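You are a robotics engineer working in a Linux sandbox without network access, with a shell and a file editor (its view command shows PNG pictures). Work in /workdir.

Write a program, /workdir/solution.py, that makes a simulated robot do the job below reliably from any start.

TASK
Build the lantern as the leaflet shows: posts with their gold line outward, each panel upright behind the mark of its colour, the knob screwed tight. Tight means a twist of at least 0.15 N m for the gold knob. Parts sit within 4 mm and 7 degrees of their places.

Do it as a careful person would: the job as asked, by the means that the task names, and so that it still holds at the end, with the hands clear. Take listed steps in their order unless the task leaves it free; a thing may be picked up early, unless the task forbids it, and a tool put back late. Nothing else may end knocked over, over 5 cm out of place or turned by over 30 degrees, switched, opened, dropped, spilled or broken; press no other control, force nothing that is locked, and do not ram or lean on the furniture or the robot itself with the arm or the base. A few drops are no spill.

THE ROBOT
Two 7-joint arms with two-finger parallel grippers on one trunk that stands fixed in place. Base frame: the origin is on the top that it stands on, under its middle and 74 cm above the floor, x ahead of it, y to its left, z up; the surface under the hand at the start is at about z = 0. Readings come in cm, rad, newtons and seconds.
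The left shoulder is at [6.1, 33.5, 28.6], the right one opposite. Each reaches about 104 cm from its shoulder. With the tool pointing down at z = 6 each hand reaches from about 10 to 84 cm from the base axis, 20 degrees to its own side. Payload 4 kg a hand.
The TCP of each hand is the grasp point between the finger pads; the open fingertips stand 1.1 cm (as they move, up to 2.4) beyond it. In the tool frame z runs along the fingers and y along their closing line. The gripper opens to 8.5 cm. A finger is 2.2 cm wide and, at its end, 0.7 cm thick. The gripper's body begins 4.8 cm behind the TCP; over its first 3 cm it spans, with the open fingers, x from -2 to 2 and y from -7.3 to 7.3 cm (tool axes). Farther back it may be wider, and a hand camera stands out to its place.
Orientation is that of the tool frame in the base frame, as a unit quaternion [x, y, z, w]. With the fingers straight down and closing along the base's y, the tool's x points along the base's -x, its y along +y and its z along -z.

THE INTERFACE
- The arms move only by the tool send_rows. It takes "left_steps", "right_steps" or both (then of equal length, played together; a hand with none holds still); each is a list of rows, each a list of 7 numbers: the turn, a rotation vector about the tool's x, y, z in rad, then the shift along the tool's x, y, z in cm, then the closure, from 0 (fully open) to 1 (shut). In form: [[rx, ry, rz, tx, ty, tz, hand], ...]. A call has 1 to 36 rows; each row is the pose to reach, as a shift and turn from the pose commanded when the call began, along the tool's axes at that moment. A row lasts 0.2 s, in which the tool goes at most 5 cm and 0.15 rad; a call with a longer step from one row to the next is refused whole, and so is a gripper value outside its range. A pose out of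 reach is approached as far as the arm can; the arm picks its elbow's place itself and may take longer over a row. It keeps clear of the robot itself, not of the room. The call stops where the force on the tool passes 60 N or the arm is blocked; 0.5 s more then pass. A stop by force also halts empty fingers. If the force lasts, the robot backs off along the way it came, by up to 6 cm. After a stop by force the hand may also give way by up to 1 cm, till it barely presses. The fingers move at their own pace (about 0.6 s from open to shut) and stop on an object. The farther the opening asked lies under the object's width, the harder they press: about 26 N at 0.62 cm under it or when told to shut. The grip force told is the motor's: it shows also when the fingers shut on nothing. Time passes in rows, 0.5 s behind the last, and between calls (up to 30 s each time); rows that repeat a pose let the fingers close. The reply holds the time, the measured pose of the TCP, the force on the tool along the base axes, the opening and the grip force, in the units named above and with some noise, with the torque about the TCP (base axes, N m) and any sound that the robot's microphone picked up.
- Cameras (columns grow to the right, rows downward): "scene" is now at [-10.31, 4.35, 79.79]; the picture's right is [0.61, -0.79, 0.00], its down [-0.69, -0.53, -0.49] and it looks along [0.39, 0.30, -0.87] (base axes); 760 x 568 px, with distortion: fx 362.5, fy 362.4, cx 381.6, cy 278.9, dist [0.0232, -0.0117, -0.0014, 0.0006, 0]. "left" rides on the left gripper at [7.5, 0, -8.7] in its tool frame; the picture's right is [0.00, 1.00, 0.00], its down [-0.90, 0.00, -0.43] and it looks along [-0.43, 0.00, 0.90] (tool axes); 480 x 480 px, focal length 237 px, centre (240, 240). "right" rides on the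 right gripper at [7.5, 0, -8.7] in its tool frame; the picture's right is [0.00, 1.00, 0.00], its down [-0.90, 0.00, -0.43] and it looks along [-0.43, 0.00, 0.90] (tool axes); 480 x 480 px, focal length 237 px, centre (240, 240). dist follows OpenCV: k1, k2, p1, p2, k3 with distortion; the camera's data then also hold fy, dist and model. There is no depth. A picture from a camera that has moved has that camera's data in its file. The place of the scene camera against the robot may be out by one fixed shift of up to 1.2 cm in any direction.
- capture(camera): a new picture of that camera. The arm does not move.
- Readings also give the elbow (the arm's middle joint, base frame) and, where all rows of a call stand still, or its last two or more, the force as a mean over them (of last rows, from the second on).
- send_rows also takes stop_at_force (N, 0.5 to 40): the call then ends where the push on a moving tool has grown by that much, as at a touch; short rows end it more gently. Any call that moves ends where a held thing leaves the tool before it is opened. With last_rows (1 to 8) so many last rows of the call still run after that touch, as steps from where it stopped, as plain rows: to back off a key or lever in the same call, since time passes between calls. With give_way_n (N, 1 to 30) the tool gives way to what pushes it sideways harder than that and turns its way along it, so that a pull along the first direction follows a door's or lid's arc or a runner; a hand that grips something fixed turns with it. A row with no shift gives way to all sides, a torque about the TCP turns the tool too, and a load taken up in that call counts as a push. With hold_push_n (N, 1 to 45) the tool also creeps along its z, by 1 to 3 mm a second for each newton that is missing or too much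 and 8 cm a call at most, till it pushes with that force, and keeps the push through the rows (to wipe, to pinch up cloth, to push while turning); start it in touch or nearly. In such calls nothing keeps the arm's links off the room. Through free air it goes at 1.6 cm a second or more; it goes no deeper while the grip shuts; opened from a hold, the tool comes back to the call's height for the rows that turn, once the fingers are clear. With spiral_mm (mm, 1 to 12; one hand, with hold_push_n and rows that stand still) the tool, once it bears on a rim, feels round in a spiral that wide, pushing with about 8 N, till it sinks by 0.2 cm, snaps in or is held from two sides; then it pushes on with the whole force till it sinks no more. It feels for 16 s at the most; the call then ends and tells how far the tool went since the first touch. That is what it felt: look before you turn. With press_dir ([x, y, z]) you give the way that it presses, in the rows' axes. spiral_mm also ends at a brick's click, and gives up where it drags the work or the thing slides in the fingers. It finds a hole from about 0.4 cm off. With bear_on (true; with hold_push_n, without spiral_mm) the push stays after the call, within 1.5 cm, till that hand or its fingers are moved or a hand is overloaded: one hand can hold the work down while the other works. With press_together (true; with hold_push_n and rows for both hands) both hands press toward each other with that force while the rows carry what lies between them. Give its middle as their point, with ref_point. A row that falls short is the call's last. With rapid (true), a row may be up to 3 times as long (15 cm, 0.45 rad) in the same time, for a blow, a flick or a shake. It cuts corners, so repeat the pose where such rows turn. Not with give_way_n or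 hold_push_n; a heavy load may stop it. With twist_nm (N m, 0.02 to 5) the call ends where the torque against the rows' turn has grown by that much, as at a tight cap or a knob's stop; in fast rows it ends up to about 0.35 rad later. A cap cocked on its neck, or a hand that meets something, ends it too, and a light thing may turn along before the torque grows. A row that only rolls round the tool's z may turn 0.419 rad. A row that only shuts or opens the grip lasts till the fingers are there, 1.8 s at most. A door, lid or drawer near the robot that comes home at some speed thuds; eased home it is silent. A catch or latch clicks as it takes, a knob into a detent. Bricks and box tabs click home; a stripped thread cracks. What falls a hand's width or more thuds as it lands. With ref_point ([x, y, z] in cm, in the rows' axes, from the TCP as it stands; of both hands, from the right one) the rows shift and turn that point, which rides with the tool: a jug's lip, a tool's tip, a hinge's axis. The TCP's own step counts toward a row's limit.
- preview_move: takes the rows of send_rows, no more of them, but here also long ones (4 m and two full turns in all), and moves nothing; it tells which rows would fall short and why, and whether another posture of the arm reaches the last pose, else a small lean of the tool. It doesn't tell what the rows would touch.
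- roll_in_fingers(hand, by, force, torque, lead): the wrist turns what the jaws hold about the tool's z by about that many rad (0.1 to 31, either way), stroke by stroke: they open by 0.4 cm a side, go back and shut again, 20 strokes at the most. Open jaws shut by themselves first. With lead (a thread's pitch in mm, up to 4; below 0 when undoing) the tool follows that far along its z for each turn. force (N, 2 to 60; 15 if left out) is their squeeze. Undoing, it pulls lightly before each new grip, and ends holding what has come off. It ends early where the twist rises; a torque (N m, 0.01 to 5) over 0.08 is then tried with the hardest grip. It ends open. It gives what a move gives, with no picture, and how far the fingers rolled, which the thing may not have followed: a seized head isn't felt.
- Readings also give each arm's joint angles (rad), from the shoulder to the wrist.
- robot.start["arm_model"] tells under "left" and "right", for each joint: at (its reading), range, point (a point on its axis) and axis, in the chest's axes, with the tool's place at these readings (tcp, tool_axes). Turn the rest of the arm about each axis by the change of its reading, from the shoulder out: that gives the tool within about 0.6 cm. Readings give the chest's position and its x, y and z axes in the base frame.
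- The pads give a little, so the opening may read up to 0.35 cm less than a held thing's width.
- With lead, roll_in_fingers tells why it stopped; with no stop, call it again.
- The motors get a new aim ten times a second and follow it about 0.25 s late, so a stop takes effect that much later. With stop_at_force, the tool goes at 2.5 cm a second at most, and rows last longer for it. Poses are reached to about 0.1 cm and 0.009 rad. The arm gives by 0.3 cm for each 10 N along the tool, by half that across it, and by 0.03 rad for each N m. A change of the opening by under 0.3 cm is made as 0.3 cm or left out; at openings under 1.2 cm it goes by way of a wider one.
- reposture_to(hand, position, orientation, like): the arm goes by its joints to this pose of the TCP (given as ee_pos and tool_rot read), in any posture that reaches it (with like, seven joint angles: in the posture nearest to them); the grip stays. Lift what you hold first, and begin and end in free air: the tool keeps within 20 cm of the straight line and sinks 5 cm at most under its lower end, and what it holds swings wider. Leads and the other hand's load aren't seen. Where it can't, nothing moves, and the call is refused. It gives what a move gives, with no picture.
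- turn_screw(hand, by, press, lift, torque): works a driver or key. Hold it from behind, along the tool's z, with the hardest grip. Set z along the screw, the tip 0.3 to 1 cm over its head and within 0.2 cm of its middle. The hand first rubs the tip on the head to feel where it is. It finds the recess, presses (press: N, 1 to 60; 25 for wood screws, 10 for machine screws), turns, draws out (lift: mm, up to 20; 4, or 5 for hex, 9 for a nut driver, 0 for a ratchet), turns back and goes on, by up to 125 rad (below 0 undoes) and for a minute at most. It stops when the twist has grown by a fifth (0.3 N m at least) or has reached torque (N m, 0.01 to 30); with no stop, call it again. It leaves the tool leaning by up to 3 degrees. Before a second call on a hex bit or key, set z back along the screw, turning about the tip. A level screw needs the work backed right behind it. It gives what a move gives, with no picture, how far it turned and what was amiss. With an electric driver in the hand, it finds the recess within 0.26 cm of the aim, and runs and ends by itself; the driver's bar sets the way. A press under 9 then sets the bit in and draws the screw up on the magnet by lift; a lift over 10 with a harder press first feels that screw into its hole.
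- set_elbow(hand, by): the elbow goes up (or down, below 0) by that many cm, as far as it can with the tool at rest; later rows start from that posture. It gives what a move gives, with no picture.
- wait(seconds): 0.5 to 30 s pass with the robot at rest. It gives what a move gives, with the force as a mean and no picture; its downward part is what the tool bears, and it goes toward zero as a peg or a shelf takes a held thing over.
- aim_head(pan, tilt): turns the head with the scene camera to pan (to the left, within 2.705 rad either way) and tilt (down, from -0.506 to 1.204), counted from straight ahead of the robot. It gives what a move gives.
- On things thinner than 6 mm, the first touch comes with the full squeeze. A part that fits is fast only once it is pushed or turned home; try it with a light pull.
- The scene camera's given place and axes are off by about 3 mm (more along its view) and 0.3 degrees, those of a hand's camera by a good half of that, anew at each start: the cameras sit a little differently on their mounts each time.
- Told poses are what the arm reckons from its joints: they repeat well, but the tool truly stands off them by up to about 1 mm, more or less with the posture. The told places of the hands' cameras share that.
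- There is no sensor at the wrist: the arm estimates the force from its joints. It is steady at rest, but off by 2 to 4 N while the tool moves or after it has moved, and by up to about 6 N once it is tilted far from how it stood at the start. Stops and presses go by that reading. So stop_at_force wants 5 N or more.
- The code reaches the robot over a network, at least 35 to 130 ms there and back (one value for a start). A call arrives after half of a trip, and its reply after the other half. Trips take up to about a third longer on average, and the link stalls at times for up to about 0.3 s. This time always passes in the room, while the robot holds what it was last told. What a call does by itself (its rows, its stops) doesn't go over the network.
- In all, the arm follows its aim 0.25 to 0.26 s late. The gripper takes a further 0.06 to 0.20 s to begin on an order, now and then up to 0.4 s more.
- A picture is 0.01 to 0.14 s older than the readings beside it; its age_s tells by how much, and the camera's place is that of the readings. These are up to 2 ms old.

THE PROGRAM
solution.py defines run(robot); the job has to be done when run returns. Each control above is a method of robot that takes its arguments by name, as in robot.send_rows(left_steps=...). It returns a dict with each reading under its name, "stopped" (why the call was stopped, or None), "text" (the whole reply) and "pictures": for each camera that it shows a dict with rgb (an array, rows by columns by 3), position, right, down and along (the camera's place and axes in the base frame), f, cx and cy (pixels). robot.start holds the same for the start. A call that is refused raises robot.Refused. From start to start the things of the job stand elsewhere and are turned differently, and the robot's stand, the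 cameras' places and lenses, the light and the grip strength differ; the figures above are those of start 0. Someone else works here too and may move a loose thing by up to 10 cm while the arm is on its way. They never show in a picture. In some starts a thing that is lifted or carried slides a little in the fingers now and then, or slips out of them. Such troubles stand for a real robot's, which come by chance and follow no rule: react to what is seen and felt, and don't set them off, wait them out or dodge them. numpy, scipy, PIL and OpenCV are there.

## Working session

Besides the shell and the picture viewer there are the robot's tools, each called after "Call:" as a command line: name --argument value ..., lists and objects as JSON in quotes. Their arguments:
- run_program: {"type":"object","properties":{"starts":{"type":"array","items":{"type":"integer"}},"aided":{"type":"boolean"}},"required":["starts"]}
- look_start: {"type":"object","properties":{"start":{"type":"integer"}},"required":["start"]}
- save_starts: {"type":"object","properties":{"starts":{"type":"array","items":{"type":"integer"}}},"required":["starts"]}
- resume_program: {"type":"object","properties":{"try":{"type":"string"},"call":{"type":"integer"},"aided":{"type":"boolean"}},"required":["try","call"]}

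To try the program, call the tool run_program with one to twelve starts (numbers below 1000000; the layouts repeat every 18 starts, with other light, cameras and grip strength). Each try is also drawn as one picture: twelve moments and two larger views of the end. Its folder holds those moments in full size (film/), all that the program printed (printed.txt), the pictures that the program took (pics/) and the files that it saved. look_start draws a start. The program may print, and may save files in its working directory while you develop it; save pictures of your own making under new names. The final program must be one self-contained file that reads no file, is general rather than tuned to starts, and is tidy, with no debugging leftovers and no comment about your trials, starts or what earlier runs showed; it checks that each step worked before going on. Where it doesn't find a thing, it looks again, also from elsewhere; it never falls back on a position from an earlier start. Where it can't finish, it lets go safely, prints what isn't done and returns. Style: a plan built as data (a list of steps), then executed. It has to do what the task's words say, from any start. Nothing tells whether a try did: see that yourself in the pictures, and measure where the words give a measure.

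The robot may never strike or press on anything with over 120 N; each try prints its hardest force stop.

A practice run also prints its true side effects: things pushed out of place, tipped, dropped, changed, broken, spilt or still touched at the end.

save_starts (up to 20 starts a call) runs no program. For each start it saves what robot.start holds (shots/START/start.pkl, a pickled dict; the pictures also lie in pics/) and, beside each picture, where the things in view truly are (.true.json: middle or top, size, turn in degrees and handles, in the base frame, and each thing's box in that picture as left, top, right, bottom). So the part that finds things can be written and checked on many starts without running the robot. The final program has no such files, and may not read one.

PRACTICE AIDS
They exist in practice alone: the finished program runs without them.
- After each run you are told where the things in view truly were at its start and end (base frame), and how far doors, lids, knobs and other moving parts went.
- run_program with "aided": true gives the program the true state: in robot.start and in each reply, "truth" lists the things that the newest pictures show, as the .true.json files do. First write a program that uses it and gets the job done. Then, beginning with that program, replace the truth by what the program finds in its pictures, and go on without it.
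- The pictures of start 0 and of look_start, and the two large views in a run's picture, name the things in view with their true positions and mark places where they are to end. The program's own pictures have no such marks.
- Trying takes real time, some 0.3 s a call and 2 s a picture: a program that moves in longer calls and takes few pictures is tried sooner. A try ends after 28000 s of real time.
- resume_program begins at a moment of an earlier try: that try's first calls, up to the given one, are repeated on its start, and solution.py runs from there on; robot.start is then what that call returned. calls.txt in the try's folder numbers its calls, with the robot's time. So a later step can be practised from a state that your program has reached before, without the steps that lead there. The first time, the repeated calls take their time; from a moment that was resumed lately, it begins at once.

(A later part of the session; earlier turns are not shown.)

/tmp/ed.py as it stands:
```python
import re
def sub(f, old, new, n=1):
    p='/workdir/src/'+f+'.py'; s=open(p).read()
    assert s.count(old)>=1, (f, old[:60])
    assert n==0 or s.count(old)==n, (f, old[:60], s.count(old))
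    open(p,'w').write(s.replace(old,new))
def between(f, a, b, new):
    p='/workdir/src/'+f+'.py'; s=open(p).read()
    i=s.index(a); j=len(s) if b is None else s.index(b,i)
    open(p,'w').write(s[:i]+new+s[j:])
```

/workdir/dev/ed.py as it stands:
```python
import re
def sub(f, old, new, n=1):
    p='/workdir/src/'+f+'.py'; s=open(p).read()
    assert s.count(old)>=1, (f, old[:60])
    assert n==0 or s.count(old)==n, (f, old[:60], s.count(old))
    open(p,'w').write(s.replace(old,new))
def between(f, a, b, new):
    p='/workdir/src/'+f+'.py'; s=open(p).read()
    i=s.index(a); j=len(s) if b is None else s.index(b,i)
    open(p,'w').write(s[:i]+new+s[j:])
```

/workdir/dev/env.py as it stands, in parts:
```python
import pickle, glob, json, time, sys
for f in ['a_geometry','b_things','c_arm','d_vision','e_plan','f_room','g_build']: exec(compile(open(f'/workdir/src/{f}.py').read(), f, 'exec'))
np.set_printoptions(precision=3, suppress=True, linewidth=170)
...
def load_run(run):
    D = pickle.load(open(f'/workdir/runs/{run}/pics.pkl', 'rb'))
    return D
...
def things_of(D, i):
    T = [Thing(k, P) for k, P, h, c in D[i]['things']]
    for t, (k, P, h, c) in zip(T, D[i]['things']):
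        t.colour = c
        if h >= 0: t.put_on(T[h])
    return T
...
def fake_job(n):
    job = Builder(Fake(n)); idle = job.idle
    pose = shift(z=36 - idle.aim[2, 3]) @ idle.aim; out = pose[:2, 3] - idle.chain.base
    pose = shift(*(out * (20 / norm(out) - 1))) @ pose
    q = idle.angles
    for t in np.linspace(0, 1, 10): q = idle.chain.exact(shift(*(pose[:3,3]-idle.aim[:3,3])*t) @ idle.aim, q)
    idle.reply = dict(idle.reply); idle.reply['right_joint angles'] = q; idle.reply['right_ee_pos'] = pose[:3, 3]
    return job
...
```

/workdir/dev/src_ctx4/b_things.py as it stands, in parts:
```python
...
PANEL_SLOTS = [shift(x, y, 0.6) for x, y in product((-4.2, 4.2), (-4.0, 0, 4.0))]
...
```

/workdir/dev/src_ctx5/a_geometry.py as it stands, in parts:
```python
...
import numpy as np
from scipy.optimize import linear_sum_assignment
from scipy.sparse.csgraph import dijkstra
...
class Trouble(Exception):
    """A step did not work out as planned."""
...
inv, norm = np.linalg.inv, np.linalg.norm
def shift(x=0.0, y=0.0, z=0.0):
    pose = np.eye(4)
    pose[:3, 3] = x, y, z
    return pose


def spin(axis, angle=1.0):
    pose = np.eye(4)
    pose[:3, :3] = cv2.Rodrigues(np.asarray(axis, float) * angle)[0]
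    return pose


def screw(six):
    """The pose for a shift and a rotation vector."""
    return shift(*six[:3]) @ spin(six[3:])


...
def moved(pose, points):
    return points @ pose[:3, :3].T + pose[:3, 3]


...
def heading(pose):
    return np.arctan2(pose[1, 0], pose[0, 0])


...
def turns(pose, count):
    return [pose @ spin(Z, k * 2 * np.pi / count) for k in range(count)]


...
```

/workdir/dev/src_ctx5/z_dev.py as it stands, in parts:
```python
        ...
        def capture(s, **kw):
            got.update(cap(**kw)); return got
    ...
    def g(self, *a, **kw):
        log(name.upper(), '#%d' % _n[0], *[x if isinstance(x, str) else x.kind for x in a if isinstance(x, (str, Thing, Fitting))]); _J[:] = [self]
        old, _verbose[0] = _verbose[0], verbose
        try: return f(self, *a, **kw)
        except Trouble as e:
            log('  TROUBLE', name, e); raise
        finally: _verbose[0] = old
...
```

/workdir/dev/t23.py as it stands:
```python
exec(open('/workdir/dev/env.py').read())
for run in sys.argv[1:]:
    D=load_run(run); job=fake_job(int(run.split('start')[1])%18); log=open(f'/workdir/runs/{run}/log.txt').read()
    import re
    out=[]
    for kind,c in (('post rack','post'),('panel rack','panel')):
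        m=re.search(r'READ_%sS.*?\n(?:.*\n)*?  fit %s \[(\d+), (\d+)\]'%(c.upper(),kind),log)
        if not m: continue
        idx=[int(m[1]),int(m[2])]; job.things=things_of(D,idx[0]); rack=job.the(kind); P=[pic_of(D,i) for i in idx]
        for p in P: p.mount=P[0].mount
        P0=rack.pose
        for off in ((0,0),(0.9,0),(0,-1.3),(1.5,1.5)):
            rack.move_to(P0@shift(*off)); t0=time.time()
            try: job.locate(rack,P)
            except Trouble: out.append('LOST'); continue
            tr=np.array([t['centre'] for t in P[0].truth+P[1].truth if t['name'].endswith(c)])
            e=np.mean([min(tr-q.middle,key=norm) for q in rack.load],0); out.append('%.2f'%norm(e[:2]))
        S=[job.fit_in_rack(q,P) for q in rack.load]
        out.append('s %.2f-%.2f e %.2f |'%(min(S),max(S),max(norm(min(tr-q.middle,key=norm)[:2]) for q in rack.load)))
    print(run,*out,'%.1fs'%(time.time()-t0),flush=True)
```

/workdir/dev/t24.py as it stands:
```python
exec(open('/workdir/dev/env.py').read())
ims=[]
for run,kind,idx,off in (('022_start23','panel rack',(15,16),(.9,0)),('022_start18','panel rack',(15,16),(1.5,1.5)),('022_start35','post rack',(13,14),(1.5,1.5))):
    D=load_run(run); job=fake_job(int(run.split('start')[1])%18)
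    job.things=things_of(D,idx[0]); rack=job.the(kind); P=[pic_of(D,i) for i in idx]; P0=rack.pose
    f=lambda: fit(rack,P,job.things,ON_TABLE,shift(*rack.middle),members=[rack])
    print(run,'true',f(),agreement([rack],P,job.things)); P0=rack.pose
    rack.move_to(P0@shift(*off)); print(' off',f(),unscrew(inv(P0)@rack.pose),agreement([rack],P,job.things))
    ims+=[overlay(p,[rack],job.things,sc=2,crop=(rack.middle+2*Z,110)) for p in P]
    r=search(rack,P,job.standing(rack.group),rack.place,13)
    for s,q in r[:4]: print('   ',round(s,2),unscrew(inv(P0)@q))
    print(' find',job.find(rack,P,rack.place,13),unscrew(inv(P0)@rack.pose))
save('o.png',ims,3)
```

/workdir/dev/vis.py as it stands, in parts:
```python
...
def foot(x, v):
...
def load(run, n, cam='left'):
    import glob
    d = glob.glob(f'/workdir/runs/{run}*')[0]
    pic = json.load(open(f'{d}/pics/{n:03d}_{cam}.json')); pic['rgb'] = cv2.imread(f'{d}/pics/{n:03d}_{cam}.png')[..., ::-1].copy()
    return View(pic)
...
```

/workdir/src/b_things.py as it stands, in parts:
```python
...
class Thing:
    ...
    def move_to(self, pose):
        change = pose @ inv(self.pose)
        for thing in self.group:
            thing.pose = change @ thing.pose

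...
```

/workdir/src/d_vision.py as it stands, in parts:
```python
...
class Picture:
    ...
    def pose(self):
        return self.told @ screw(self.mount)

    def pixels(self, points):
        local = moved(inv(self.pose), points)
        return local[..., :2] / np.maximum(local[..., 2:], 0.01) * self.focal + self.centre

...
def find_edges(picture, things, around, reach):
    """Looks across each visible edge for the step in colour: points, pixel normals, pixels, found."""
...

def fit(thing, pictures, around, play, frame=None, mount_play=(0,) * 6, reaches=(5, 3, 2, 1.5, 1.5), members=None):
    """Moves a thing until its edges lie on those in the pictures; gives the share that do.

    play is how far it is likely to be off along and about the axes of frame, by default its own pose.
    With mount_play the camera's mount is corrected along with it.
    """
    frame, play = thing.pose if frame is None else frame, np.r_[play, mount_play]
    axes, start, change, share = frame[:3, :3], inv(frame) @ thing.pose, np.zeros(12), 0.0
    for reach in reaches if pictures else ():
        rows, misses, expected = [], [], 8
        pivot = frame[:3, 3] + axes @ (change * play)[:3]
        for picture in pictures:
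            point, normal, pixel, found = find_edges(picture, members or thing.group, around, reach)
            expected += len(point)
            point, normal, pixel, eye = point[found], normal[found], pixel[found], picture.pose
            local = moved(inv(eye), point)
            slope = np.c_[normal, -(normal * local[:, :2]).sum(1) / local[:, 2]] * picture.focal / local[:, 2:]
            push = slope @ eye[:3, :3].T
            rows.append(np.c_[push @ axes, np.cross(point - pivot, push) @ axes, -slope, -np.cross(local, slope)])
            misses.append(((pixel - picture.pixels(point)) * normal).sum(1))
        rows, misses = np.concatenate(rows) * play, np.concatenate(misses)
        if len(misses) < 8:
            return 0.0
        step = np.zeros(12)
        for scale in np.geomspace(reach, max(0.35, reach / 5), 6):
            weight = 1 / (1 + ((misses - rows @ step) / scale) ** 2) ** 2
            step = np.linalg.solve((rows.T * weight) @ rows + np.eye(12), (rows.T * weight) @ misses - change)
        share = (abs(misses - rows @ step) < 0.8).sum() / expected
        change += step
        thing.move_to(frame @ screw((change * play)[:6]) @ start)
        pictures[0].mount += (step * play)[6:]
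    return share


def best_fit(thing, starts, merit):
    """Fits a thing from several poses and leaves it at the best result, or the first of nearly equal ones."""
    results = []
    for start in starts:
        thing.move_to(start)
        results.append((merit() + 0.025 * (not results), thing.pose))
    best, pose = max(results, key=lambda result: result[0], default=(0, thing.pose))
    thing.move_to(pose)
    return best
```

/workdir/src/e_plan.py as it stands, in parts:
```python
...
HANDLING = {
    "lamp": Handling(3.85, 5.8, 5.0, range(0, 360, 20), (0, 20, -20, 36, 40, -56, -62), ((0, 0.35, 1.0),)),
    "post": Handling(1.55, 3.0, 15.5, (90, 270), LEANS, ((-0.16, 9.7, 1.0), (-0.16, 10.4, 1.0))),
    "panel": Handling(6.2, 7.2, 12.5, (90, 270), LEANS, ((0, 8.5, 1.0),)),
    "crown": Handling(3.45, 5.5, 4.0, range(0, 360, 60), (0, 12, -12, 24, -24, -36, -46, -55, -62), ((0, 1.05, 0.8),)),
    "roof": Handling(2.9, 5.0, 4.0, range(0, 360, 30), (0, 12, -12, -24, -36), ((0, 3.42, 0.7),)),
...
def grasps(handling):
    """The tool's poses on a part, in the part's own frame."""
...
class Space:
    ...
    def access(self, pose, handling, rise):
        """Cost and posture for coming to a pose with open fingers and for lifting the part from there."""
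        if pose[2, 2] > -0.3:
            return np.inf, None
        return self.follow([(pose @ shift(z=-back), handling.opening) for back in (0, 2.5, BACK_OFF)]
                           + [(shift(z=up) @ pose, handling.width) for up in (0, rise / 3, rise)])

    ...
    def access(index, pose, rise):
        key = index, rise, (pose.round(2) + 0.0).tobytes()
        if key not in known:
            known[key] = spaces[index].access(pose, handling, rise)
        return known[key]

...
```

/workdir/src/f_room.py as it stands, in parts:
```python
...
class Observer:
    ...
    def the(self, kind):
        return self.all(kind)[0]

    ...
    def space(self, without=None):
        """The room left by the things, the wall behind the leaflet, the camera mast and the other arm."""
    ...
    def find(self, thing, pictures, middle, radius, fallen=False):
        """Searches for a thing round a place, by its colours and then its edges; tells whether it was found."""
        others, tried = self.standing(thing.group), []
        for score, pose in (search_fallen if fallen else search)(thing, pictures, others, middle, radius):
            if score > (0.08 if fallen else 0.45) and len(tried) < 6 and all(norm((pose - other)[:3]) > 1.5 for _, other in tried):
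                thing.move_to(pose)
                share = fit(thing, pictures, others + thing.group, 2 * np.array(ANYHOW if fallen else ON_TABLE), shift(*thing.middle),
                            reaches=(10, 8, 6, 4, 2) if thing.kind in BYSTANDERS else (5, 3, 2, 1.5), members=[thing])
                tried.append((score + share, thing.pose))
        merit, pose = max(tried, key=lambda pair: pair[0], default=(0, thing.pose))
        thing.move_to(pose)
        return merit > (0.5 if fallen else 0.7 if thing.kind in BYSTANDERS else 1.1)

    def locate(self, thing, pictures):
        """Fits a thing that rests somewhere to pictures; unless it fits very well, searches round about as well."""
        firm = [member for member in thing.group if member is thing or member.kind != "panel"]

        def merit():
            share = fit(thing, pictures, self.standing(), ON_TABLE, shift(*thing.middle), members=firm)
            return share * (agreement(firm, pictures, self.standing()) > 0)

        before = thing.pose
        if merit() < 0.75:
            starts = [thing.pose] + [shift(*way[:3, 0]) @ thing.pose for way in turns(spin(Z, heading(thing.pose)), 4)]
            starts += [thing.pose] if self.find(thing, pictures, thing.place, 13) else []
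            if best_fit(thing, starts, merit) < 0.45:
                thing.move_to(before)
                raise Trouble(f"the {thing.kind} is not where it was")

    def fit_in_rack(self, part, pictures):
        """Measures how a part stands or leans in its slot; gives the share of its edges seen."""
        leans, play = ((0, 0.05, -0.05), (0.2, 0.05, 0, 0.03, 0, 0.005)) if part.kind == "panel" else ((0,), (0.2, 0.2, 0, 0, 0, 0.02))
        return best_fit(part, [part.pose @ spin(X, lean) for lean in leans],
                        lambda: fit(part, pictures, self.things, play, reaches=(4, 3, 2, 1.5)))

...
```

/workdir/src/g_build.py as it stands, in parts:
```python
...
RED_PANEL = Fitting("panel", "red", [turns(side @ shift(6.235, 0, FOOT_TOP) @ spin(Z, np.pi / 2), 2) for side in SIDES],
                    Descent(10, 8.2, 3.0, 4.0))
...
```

View /workdir/dev/o.png

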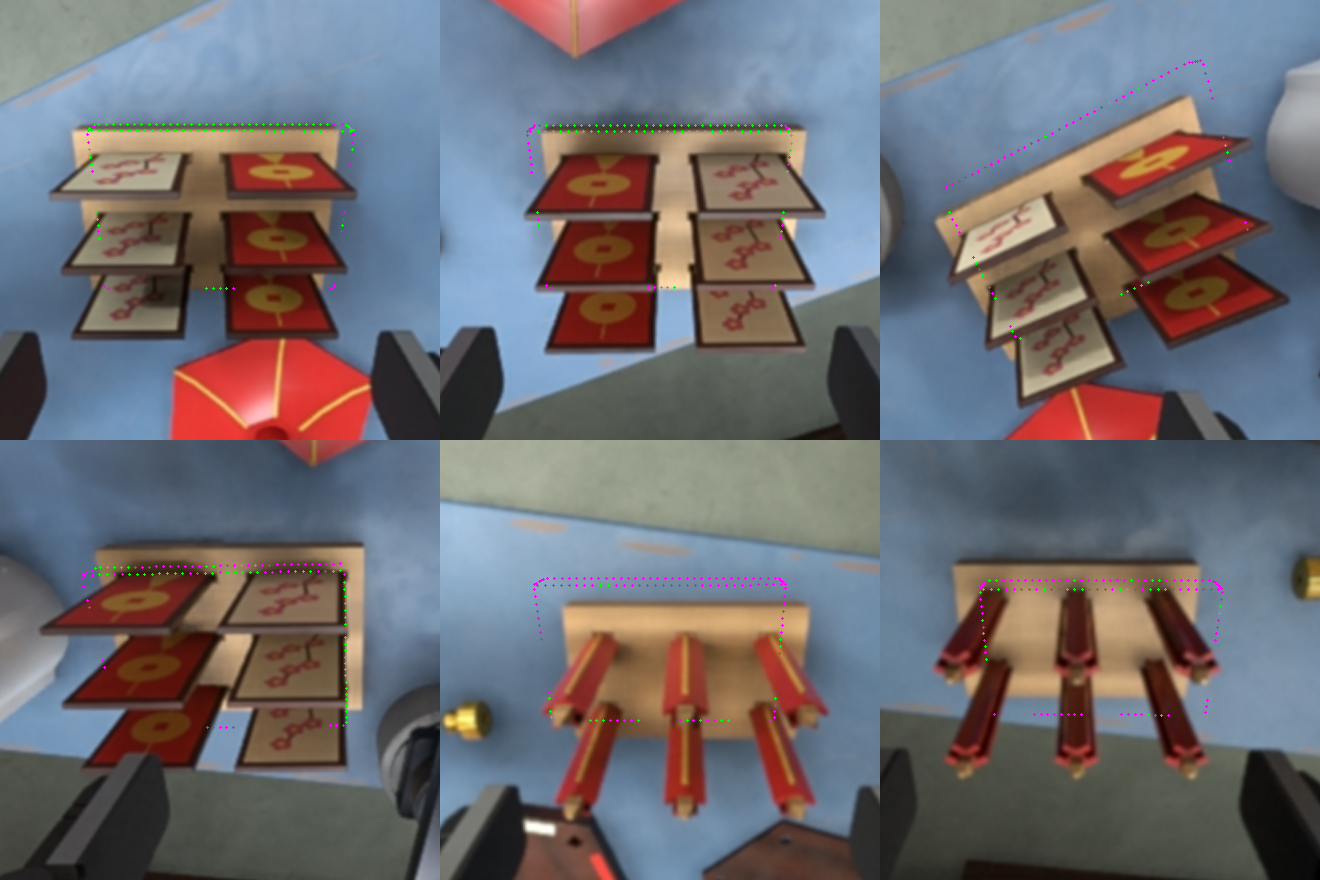

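```bash
cd /workdir/dev; cat > e1.py <<'E'
exec(open('/workdir/dev/ed.py').read())
between('d_vision', 'def fit(', '\n\ndef best_fit', '''def fit(thing, pictures, around, play, frame=None, mount_play=(0,) * 6, reaches=(5, 3, 2, 1.5, 1.5), members=None):
    """Moves a thing until its edges lie on those in the pictures; gives the share that do, across its worst direction.

    play is how far it is likely to be off along and about the axes of frame, by default its own pose.
    With mount_play the camera's mount is corrected along with it.
    """
    frame, play = thing.pose if frame is None else frame, np.r_[play, mount_play]
    axes, start, change = frame[:3, :3], inv(frame) @ thing.pose, np.zeros(12)
    for reach in reaches:
        rows, misses = [np.zeros((0, 12))], []
        pivot = frame[:3, 3] + axes @ (change * play)[:3]
        for picture in pictures:
            point, normal, pixel, found = find_edges(picture, members or thing.group, around, reach)
            local = moved(inv(picture.pose), point)
            slope = np.c_[normal, -(normal * local[:, :2]).sum(1) / local[:, 2]] * picture.focal / local[:, 2:]
            push = slope @ picture.pose[:3, :3].T
            rows.append(np.c_[push @ axes, np.cross(point - pivot, push) @ axes, -slope, -np.cross(local, slope)])
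            misses += list(np.where(found, ((pixel - picture.pixels(point)) * normal).sum(1), 1e3))
        rows, misses, step = np.concatenate(rows), np.array(misses), np.zeros(12)
        ways, rows = (rows[:, :3] / norm(rows[:, :3], axis=1)[:, None])[:, play[:3] > 0], rows * play
        if (misses < 1e3).sum() < 8:
            return 0.0
        for scale in np.geomspace(reach, max(0.35, reach / 5), 6):
            weight = 1 / (1 + ((misses - rows @ step) / scale) ** 2) ** 2
            step = np.linalg.solve((rows.T * weight) @ rows + np.eye(12), (rows.T * weight) @ misses - change)
        change += step
        thing.move_to(frame @ screw((change * play)[:6]) @ start)
        pictures[0].mount += (step * play)[6:]
    met, doubt = ways[abs(misses - rows @ step) < 0.8], 4 * np.eye(ways.shape[1])
    worst = eigvalsh(met.T @ met + doubt, ways.T @ ways + doubt)[0]
    return min(len(met) / (len(ways) + 8), worst + 0.15)
''')
sub('a_geometry', 'from scipy.optimize', 'from scipy.linalg import eigvalsh\nfrom scipy.optimize')
between('f_room', '        before = thing.pose\n        if merit() < 0.75', '    def fit_in_rack', '''        before = thing.pose
        if merit() < 0.7:
            best_fit(thing, [thing.pose] + ([thing.pose] if self.find(thing, pictures, thing.place, 13) else []), merit)
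            nudges = [shift(*way[:3, 0]) for way in turns(spin(Z, heading(thing.pose)), 4)]
            if best_fit(thing, [thing.pose] + [nudge @ thing.pose for nudge in nudges], merit) < 0.4:
                thing.move_to(before)
                raise Trouble(f"the {thing.kind} is not where it was")

''')
E
python e1.py; python t24.py | grep -v "^    0"; python t23.py 022_start18 022_start21 022_start23 022_start25 022_start29 022_start35 020_start7 020_start9 020_start12; grep "022_start18" o1.txt | cut -c1-900
```

```text
022_start23 true 0.9039301310043668 0.77675986
 off 0.686145585732159 [ 0.94  -0.008  0.     0.     0.    -0.005] 0.61063635
 find True [-0.002  0.001  0.     0.     0.     0.   ]
022_start18 true 0.75 0.8207348
 off 0.36548223350253806 [1.174 1.484 0.    0.    0.    0.004] 0.29216227
 find True [-0.97   0.012  0.     0.     0.     0.003]
022_start35 true 0.810126582278481 0.97460103
 off 0.18410041841004185 [1.51  1.626 0.    0.    0.    0.003] 0.46352074
 find True [-0.    -0.001  0.     0.     0.     0.   ]
022_start18 0.01 0.01 0.01 0.01 s 0.73-0.81 e 0.06 | 0.19 0.19 0.19 0.19 s 0.77-0.94 e 0.10 | 1.8s
022_start21 0.08 0.08 0.08 0.08 s 0.73-0.86 e 0.10 | 0.25 0.24 0.25 0.25 s 0.84-0.94 e 0.10 | 1.7s
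022_start23 0.06 0.06 0.06 0.06 s 0.71-0.84 e 0.11 | 0.18 0.18 0.18 0.18 s 0.85-0.97 e 0.10 | 1.7s
022_start25 0.05 0.05 0.05 0.05 s 0.58-0.84 e 0.07 | 0.26 0.26 0.27 0.26 s 0.70-0.84 e 0.11 | 1.9s
022_start29 0.00 0.00 0.00 0.00 s 0.80-0.87 e 0.07 | 0.22 0.22 0.22 0.22 s 0.82-0.88 e 0.07 | 1.9s
022_start35 0.09 0.09 0.09 LOST s 0.21-0.37 e 2.29 | 0.30 0.30 0.30 0.30 s 0.72-0.84 e 0.14 | 1.8s
020_start7 0.06 0.06 0.06 0.06 s 0.74-0.88 e 0.10 | 0.26 0.26 0.26 0.26 s 0.86-0.94 e 0.10 | 1.7s
020_start9 0.09 0.08 0.09 0.09 s 0.61-0.90 e 0.17 | 0.24 0.24 0.24 0.24 s 0.85-0.96 e 0.12 | 1.6s
020_start12 0.07 0.07 0.07 0.07 s 0.77-0.90 e 0.14 | 0.17 0.17 0.17 0.17 s 0.77-0.93 e 0.11 | 1.6s
022_start18 r=28 132s 179 121 32 la7@40 fo2@15 [ASIDE foot True by 9 tilt 0] po3@18 po3@18 po4@18 po5@10 po5@-10 po6@25 pa9@40 pa11@40 pa9@55 [ASIDE panel True by 4 tilt 0] pa3@55 [ASIDE panel True by 8 tilt 0] pa3@55 [ASIDE panel True by 8 tilt 0] pa3@55 [ASIDE panel True by 8 tilt 0] pa3@55 [ASIDE panel True by 8 tilt 0] pa3@55 [ASIDE panel True by 8 tilt 0] pa3@55 [ASIDE panel True by 8 tilt 0] <<slide in red panel 3: the panel can't be taken up>> pa4@55 [ASIDE panel True by 8 tilt 0] pa4@55 [ASIDE panel True by 8 tilt 0] pa4@55 [ASIDE panel True by 8 tilt 0] pa4@55 [ASIDE panel True by 8 tilt 0] pa4@55 [ASIDE panel True by 8 tilt 0] pa4@55 [ASIDE panel True by 8 tilt 0] pa4@55 [ASIDE panel True by 8 tilt 0] <<slide in red panel 3: the panel can't be taken up>> pa4@55 [ASIDE panel True by 8 tilt 0] pa5@55 [ASIDE panel True by 8 tilt 0] pa4@55 [ASIDE panel True by 8 tilt 0] pa5@55 [ASI
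```

```bash
cd /workdir/dev; python - <<'E'
exec(open('/workdir/dev/ed.py').read())
sub('f_room','if merit() < 0.7:','if merit() < 0.8:')
sub('f_room','score > (0.08 if fallen else 0.45)','score > (0.08 if fallen else 0.35)')
E
cat o1.txt o2.txt | grep -c . ; grep -h "<<\|ASIDE panel" o1.txt o2.txt | cut -c1-330; cat > t20.py <<'E'
exec(open('/workdir/dev/env.py').read())
D = load_run('022_start18'); job = fake_job(0)
job.things = things_of(D, 113); foot=job.the('foot'); print(foot.place, np.degrees(heading(foot.pose)))
H=HANDLING['panel']._replace(leans=(0,10,18,25,32,40,48,56,64,-10,-18,-25,-32,-40,-48,-56,-64))
G=[g for g in grasps(H)][:17]
print(' '*16,' '.join('%3d'%l for l in H.leans))
sp=job.space([p for p in foot.load if p.kind=='panel'][0])
for poses in RED_PANEL.seats:
    for p in poses:
        goal=shift(z=4)@foot.pose@p
        print('%-16s'%goal[:2,3].round(0),' '.join('%3s'%('%.0f'%c if c<99 else '.') for c in [sp.access(goal@g.pose,H,10)[0] for g in G]))
rack=job.the('panel rack')
for t in rack.load[:]: job.things.remove(t)
sp=job.space()
for s in PANEL_SLOTS:
    for goal in turns(rack.pose@s,2):
        print('%-16s'%goal[:2,3].round(0),' '.join('%3s'%('%.0f'%c if c<99 else '.') for c in [sp.access(goal@g.pose,H,12.5)[0] for g in G]))
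E
python t20.py
```

```text
25
022_start18 r=28 132s 179 121 32 la7@40 fo2@15 [ASIDE foot True by 9 tilt 0] po3@18 po3@18 po4@18 po5@10 po5@-10 po6@25 pa9@40 pa11@40 pa9@55 [ASIDE panel True by 4 tilt 0] pa3@55 [ASIDE panel True by 8 tilt 0] pa3@55 [ASIDE panel True by 8 tilt 0] pa3@55 [ASIDE panel True by 8 tilt 0] pa3@55 [ASIDE panel True by 8 tilt 0] pa3@5
021_start13 r=47 27s 72 36 32 la5@40 po3@-10 po3@-18 po3@-18 po3@-18 po3@-10 po4@0 pa5@25 pa5@25 pa5@-10 pa7@32 pa8@40 pa2@65 [ASIDE panel True by 4 tilt 0] pa10@32 cr4@24 ro2@12 kn2@0
022_start35 r=53 57s 80 39 34 la5@40 po2@-18 po3@-18 po3@-18 po3@-10 po4@10 po4@-18 pa5@25 pa6@25 pa6@-18 pa6@32 pa8@40 pa3@65 [ASIDE panel True by 8 tilt 0] pa8@-25 cr2@-12 ro3@12 kn2@-90 [ASIDE knob True by 7 tilt 90] kn7@45 [ASIDE knob True by 2 tilt 0] kn2@0
[30.046 46.946  0.   ] 29.44578254869911
                   0  10  18  25  32  40  48  56  64 -10 -18 -25 -32 -40 -48 -56 -64
[33. 52.]          1   0   0   0   1   2   4   .   .   1   2   .   .   .   .   .   .
[33. 52.]          1   1   2   .   .   .   .   .   .   1   1   1   1   3   4   .   .
[27. 52.]          1   1   0   0   0   1   1   0   1   1   1   1   1   .   .   .   .
[27. 52.]          1   1   1   1   1   .   .   .   .   1   0   0   0   1   1   1   1
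[24. 47.]          3   .   .   .   .   .   .   .   .   1   1   1   1   .   .   .   .
[24. 47.]          3   1   1   0   0   .   .   .   .   .   .   .   .   .   .   .   .
[27. 42.]          3   .   .   .   .   .   .   .   .   1   1   1   1   .   .   .   .
[27. 42.]          3   1   1   0   0   .   .   .   .   .   .   .   .   .   .   .   .
[33. 42.]          1   1   0   0   0   1   1   0   1   1   1   1   1   .   .   .   .
[33. 42.]          1   1   1   1   1   .   .   .   .   1   0   0   0   1   1   1   1
[36. 47.]          1   0   0   0   2   .   .   .   .   1   2   4   .   .   .   .   .
[36. 47.]          1   1   2   4   .   .   .   .   .   1   1   1   3   .   .   .   .
[12. 12.]          .   .   3   3   2   1   1   0   0   .   .   .   .   .   .   .   .
[12. 12.]          .   .   .   .   .   .   .   .   .   .   3   3   2   2   1   1   1
[ 8. 12.]          .   .   .   .   3   2   2   1   1   .   .   .   .   .   .   .   .
[ 8. 12.]          .   .   .   .   .   .   .   .   .   .   .   .   4   3   2   2   1
[ 4. 11.]          .   .   .   .   .   4   3   2   1   .   .   .   .   .   .   .   .
[ 4. 11.]          .   .   .   .   .   .   .   .   .   .   .   .   .   4   4   3   2
[11. 21.]          .   .   .   .   .   3   2   1   1   .   .   .   .   .   .   .   4
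[11. 21.]          .   .   .   .   .   .   .   .   3   .   .   .   .   4   3   2   2
[ 7. 20.]          .   .   .   .   .   .   .   3   2   .   .   .   .   .   5   4   3
[ 7. 20.]          .   .   .   .   .   .   4   3   2   .   .   .   .   .   .   4   3
[ 3. 19.]          .   .   .   .   .   .   .   .   .   .   .   .   .   4   3   3   .
[ 3. 19.]          .   .   .   .   .   3   2   1   .   .   .   .   .   .   .   .   .
```

```bash
cd /workdir/dev; python - <<'E'
import cv2
im=cv2.imread('/workdir/runs/022_start29/film/08_486s.png'); print(im.shape); cv2.imwrite('o.png',im)
E
ls /workdir/runs/022_start29/pics | head -3;  ls /workdir/runs/022_start29/pics | wc -l
```

```text
(400, 640, 3)
000_left.json
000_left.png
000_right.json
282
```

View /workdir/dev/o.png

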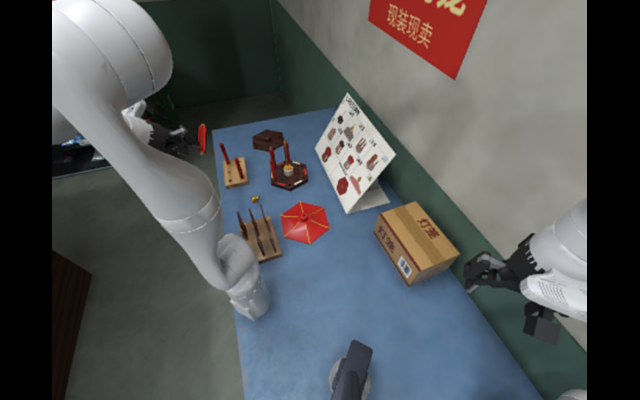

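```bash
cd /workdir; cat > solution.py <<'E'
def run(robot):
    def show(r): print(r['time_s'], r['left_ee_pos'], r['left_gripper_width'], r['left_finger_force'], r['left_wrist_force'], r['stopped'], [(t['centre'], t['tilt'], t['yaw']) for t in r.get('truth') or [] if 'post' in t['name'] and t['tilt'] > 5])
    show(robot.capture(camera='left'))
    show(robot.send_rows(left_steps=[[0]*6+[1]]*4))
    show(robot.capture(camera='left'))
    show(robot.send_rows(left_steps=[[0]*6+[1-3.8/8.5]]*4))
    show(robot.capture(camera='left'))
    show(robot.send_rows(left_steps=[[0,0,0,0,0,-k,1-3.8/8.5] for k in (2,4,6,7,7)]))
    show(robot.capture(camera='left'))
E
```

```text
(no output)
```

Call:
resume_program --try "022_start29" --call 229 --aided true

```text
start 29: the program crashed; ended at 478 s after 1 calls; force stops 0; side effects: none; picture: runs/023_start29/film.png
truly, at the start (base frame, cm): lantern foot middle [57.6, 51.2, 9.9], turned 34.0 degrees; lantern lamp middle [30.0, 65.9, 2.4], turned -173.0 degrees; lantern post middle [50.6, 78.7, 7.6], turned 133.0 degrees; red lantern panel middle [24.2, 49.6, 6.0], turned -133.0 degrees; lantern post middle [46.6, 74.9, 7.6], turned 133.0 degrees; cream lantern panel middle [18.4, 43.5, 6.0], turned -133.0 degrees; lantern post middle [42.6, 71.1, 7.6], turned 133.0 degrees; red lantern panel middle [27.1, 46.9, 6.0], turned -133.0 degrees; lantern post middle [54.0, 75.1, 7.6], turned 133.0 degrees; cream lantern panel middle [21.3, 40.8, 6.0], turned -133.0 degrees; lantern post middle [50.0, 71.3, 7.6], turned 133.0 degrees; red lantern panel middle [30.0, 44.2, 6.0], turned -133.0 degrees; lantern post middle [46.0, 67.5, 7.6], turned 133.0 degrees; cream lantern panel middle [24.2, 38.0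, 6.0], turned -133.0 degrees; lantern crown middle [74.8, 73.5, 1.4], turned 99.0 degrees; lantern roof middle [38.6, 33.2, 2.3], turned -141.0 degrees
truly, at the end (base frame, cm): lantern foot middle [57.6, 51.2, 9.9], turned 34.0 degrees; lantern lamp middle [57.6, 51.3, 4.4], turned -20.0 degrees; lantern post middle [50.6, 78.7, 7.6], turned 134.0 degrees; red lantern panel middle [24.2, 49.6, 6.0], turned -133.0 degrees; lantern post middle [51.3, 54.3, 7.4], turned 154.0 degrees; cream lantern panel middle [18.4, 43.5, 6.0], turned -133.0 degrees; lantern post middle [36.5, 65.8, 1.9], turned 131.0 degrees; red lantern panel middle [27.1, 46.9, 6.0], turned -133.0 degrees; lantern post middle [63.5, 55.1, 7.4], turned 34.0 degrees; cream lantern panel middle [21.3, 40.8, 6.0], turned -133.0 degrees; lantern post middle [57.2, 58.3, 7.4], turned 94.0 degrees; red lantern panel middle [30.0, 44.2, 6.0], turned -133.0 degrees; lantern post middle [46.0, 67.5, 7.6], turned 134.0 degrees; cream lantern panel middle [24.2, 38.0, 6.0], turned -133.0 degrees; lantern crown middle [74.8, 73.5, 1.4], turned 99.0 degrees; lantern roof middle [38.6, 33.2, 2.3], turned -141.0 degrees
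Traceback (most recent call last):
  File "solution.py", line 3, in run
    show(robot.capture(camera='left'))
    ~~~~^^^^^^^^^^^^^^^^^^^^^^^^^^^^^^
  File "solution.py", line 2, in show
    def show(r): print(r['time_s'], r['left_ee_pos'], r['left_gripper_width'], r['left_finger_force'], r['left_wrist_force'], r['stopped'], [(t['centre'], t['tilt'], t['yaw']) for t in r.get('truth') or [] if 'post' in t['name'] and t['tilt'] > 5])
                       ~^^^^^^^^^^
KeyError: 'time_s'
```

```bash
cd /workdir; sed -i "s/    def show(r): .*/    def show(r): print([r.get(k) for k in ('left_ee_pos','left_gripper_width','left_finger_force','left_wrist_force','stopped')], [(t['centre'], t['tilt'], t['yaw']) for t in r.get('truth') or [] if 'post' in t['name'] and t['tilt'] > 5])/" solution.py
```

```text
(no output)
```

Call:
resume_program --try "022_start29" --call 229 --aided true

```text
start 29: the program ran to its end; ended at 484 s after 7 calls; force stops 0; side effects: lantern post is still touched; picture: runs/024_start29/film.png
truly, at the start (base frame, cm): lantern foot middle [57.6, 51.2, 9.9], turned 34.0 degrees; lantern lamp middle [30.0, 65.9, 2.4], turned -173.0 degrees; lantern post middle [50.6, 78.7, 7.6], turned 133.0 degrees; red lantern panel middle [24.2, 49.6, 6.0], turned -133.0 degrees; lantern post middle [46.6, 74.9, 7.6], turned 133.0 degrees; cream lantern panel middle [18.4, 43.5, 6.0], turned -133.0 degrees; lantern post middle [42.6, 71.1, 7.6], turned 133.0 degrees; red lantern panel middle [27.1, 46.9, 6.0], turned -133.0 degrees; lantern post middle [54.0, 75.1, 7.6], turned 133.0 degrees; cream lantern panel middle [21.3, 40.8, 6.0], turned -133.0 degrees; lantern post middle [50.0, 71.3, 7.6], turned 133.0 degrees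; red lantern panel middle [30.0, 44.2, 6.0], turned -133.0 degrees; lantern post middle [46.0, 67.5, 7.6], turned 133.0 degrees; cream lantern panel middle [24.2, 38.0, 6.0], turned -133.0 degrees; lantern crown middle [74.8, 73.5, 1.4], turned 99.0 degrees; lantern roof middle [38.6, 33.2, 2.3], turned -141.0 degrees
truly, at the end (base frame, cm): lantern foot middle [57.6, 51.2, 9.9], turned 34.0 degrees; lantern lamp middle [57.6, 51.3, 4.4], turned -20.0 degrees; lantern post middle [50.7, 78.7, 7.6], turned 133.0 degrees; red lantern panel middle [24.2, 49.6, 6.0], turned -133.0 degrees; lantern post middle [51.3, 54.3, 7.4], turned 154.0 degrees; cream lantern panel middle [18.4, 43.5, 6.0], turned -133.0 degrees; lantern post middle [32.5, 64.4, 7.5], turned 130.0 degrees; red lantern panel middle [27.1, 46.9, 6.0], turned -133.0 degrees; lantern post middle [63.5, 55.1, 7.4], turned 34.0 degrees; cream lantern panel middle [21.3, 40.8, 6.0], turned -133.0 degrees; lantern post middle [57.2, 58.3, 7.4], turned 94.0 degrees; red lantern panel middle [30.0, 44.2, 6.0], turned -133.0 degrees; lantern post middle [46.1, 67.5, 7.6], turned 133.0 degrees; cream lantern panel middle [24.2, 38.0, 6.0], turned -133.0 degrees; lantern crown middle [74.8, 73.5, 1.4], turned 99.0 degrees; lantern roof middle [38.6, 33.2, 2.3], turned -141.0 degrees
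[None, None, None, None, None] [([36.5, 65.8, 1.9], 98, 131.0)]
[[31.77, 63.5, 3.69], 0.29, 30.6, [-0.3, -0.3, 0.4], None] [([36.5, 65.8, 1.9], 102, 123.0)]
[None, None, None, None, None] [([36.5, 65.8, 1.9], 102, 123.0)]
[[31.77, 63.52, 3.69], 3.8, 0.1, [-0.3, -0.1, 0.5], None] [([37.4, 64.6, 2.3], 97, 130.0)]
[None, None, None, None, None] [([37.4, 64.6, 2.3], 97, 130.0)]
[[26.95, 63.35, 8.85], 3.8, 0.0, [0.6, -0.2, -0.6], None] [([32.5, 64.4, 7.5], 97, 130.0)]
[None, None, None, None, None] [([32.5, 64.4, 7.5], 97, 130.0)]
```

```bash
cd /workdir/dev; ls ../runs/024_start29/pics; python - <<'E'
import cv2,glob,numpy as np
f=sorted(glob.glob('/workdir/runs/024_start29/pics/*left.png'))[-4:]
cv2.imwrite('o.png',np.hstack([cv2.imread(x)[60:440,110:370] for x in f]))
E
```

```text
269_left.json
269_left.png
271_left.json
271_left.png
273_left.json
273_left.png
275_left.json
275_left.png
```

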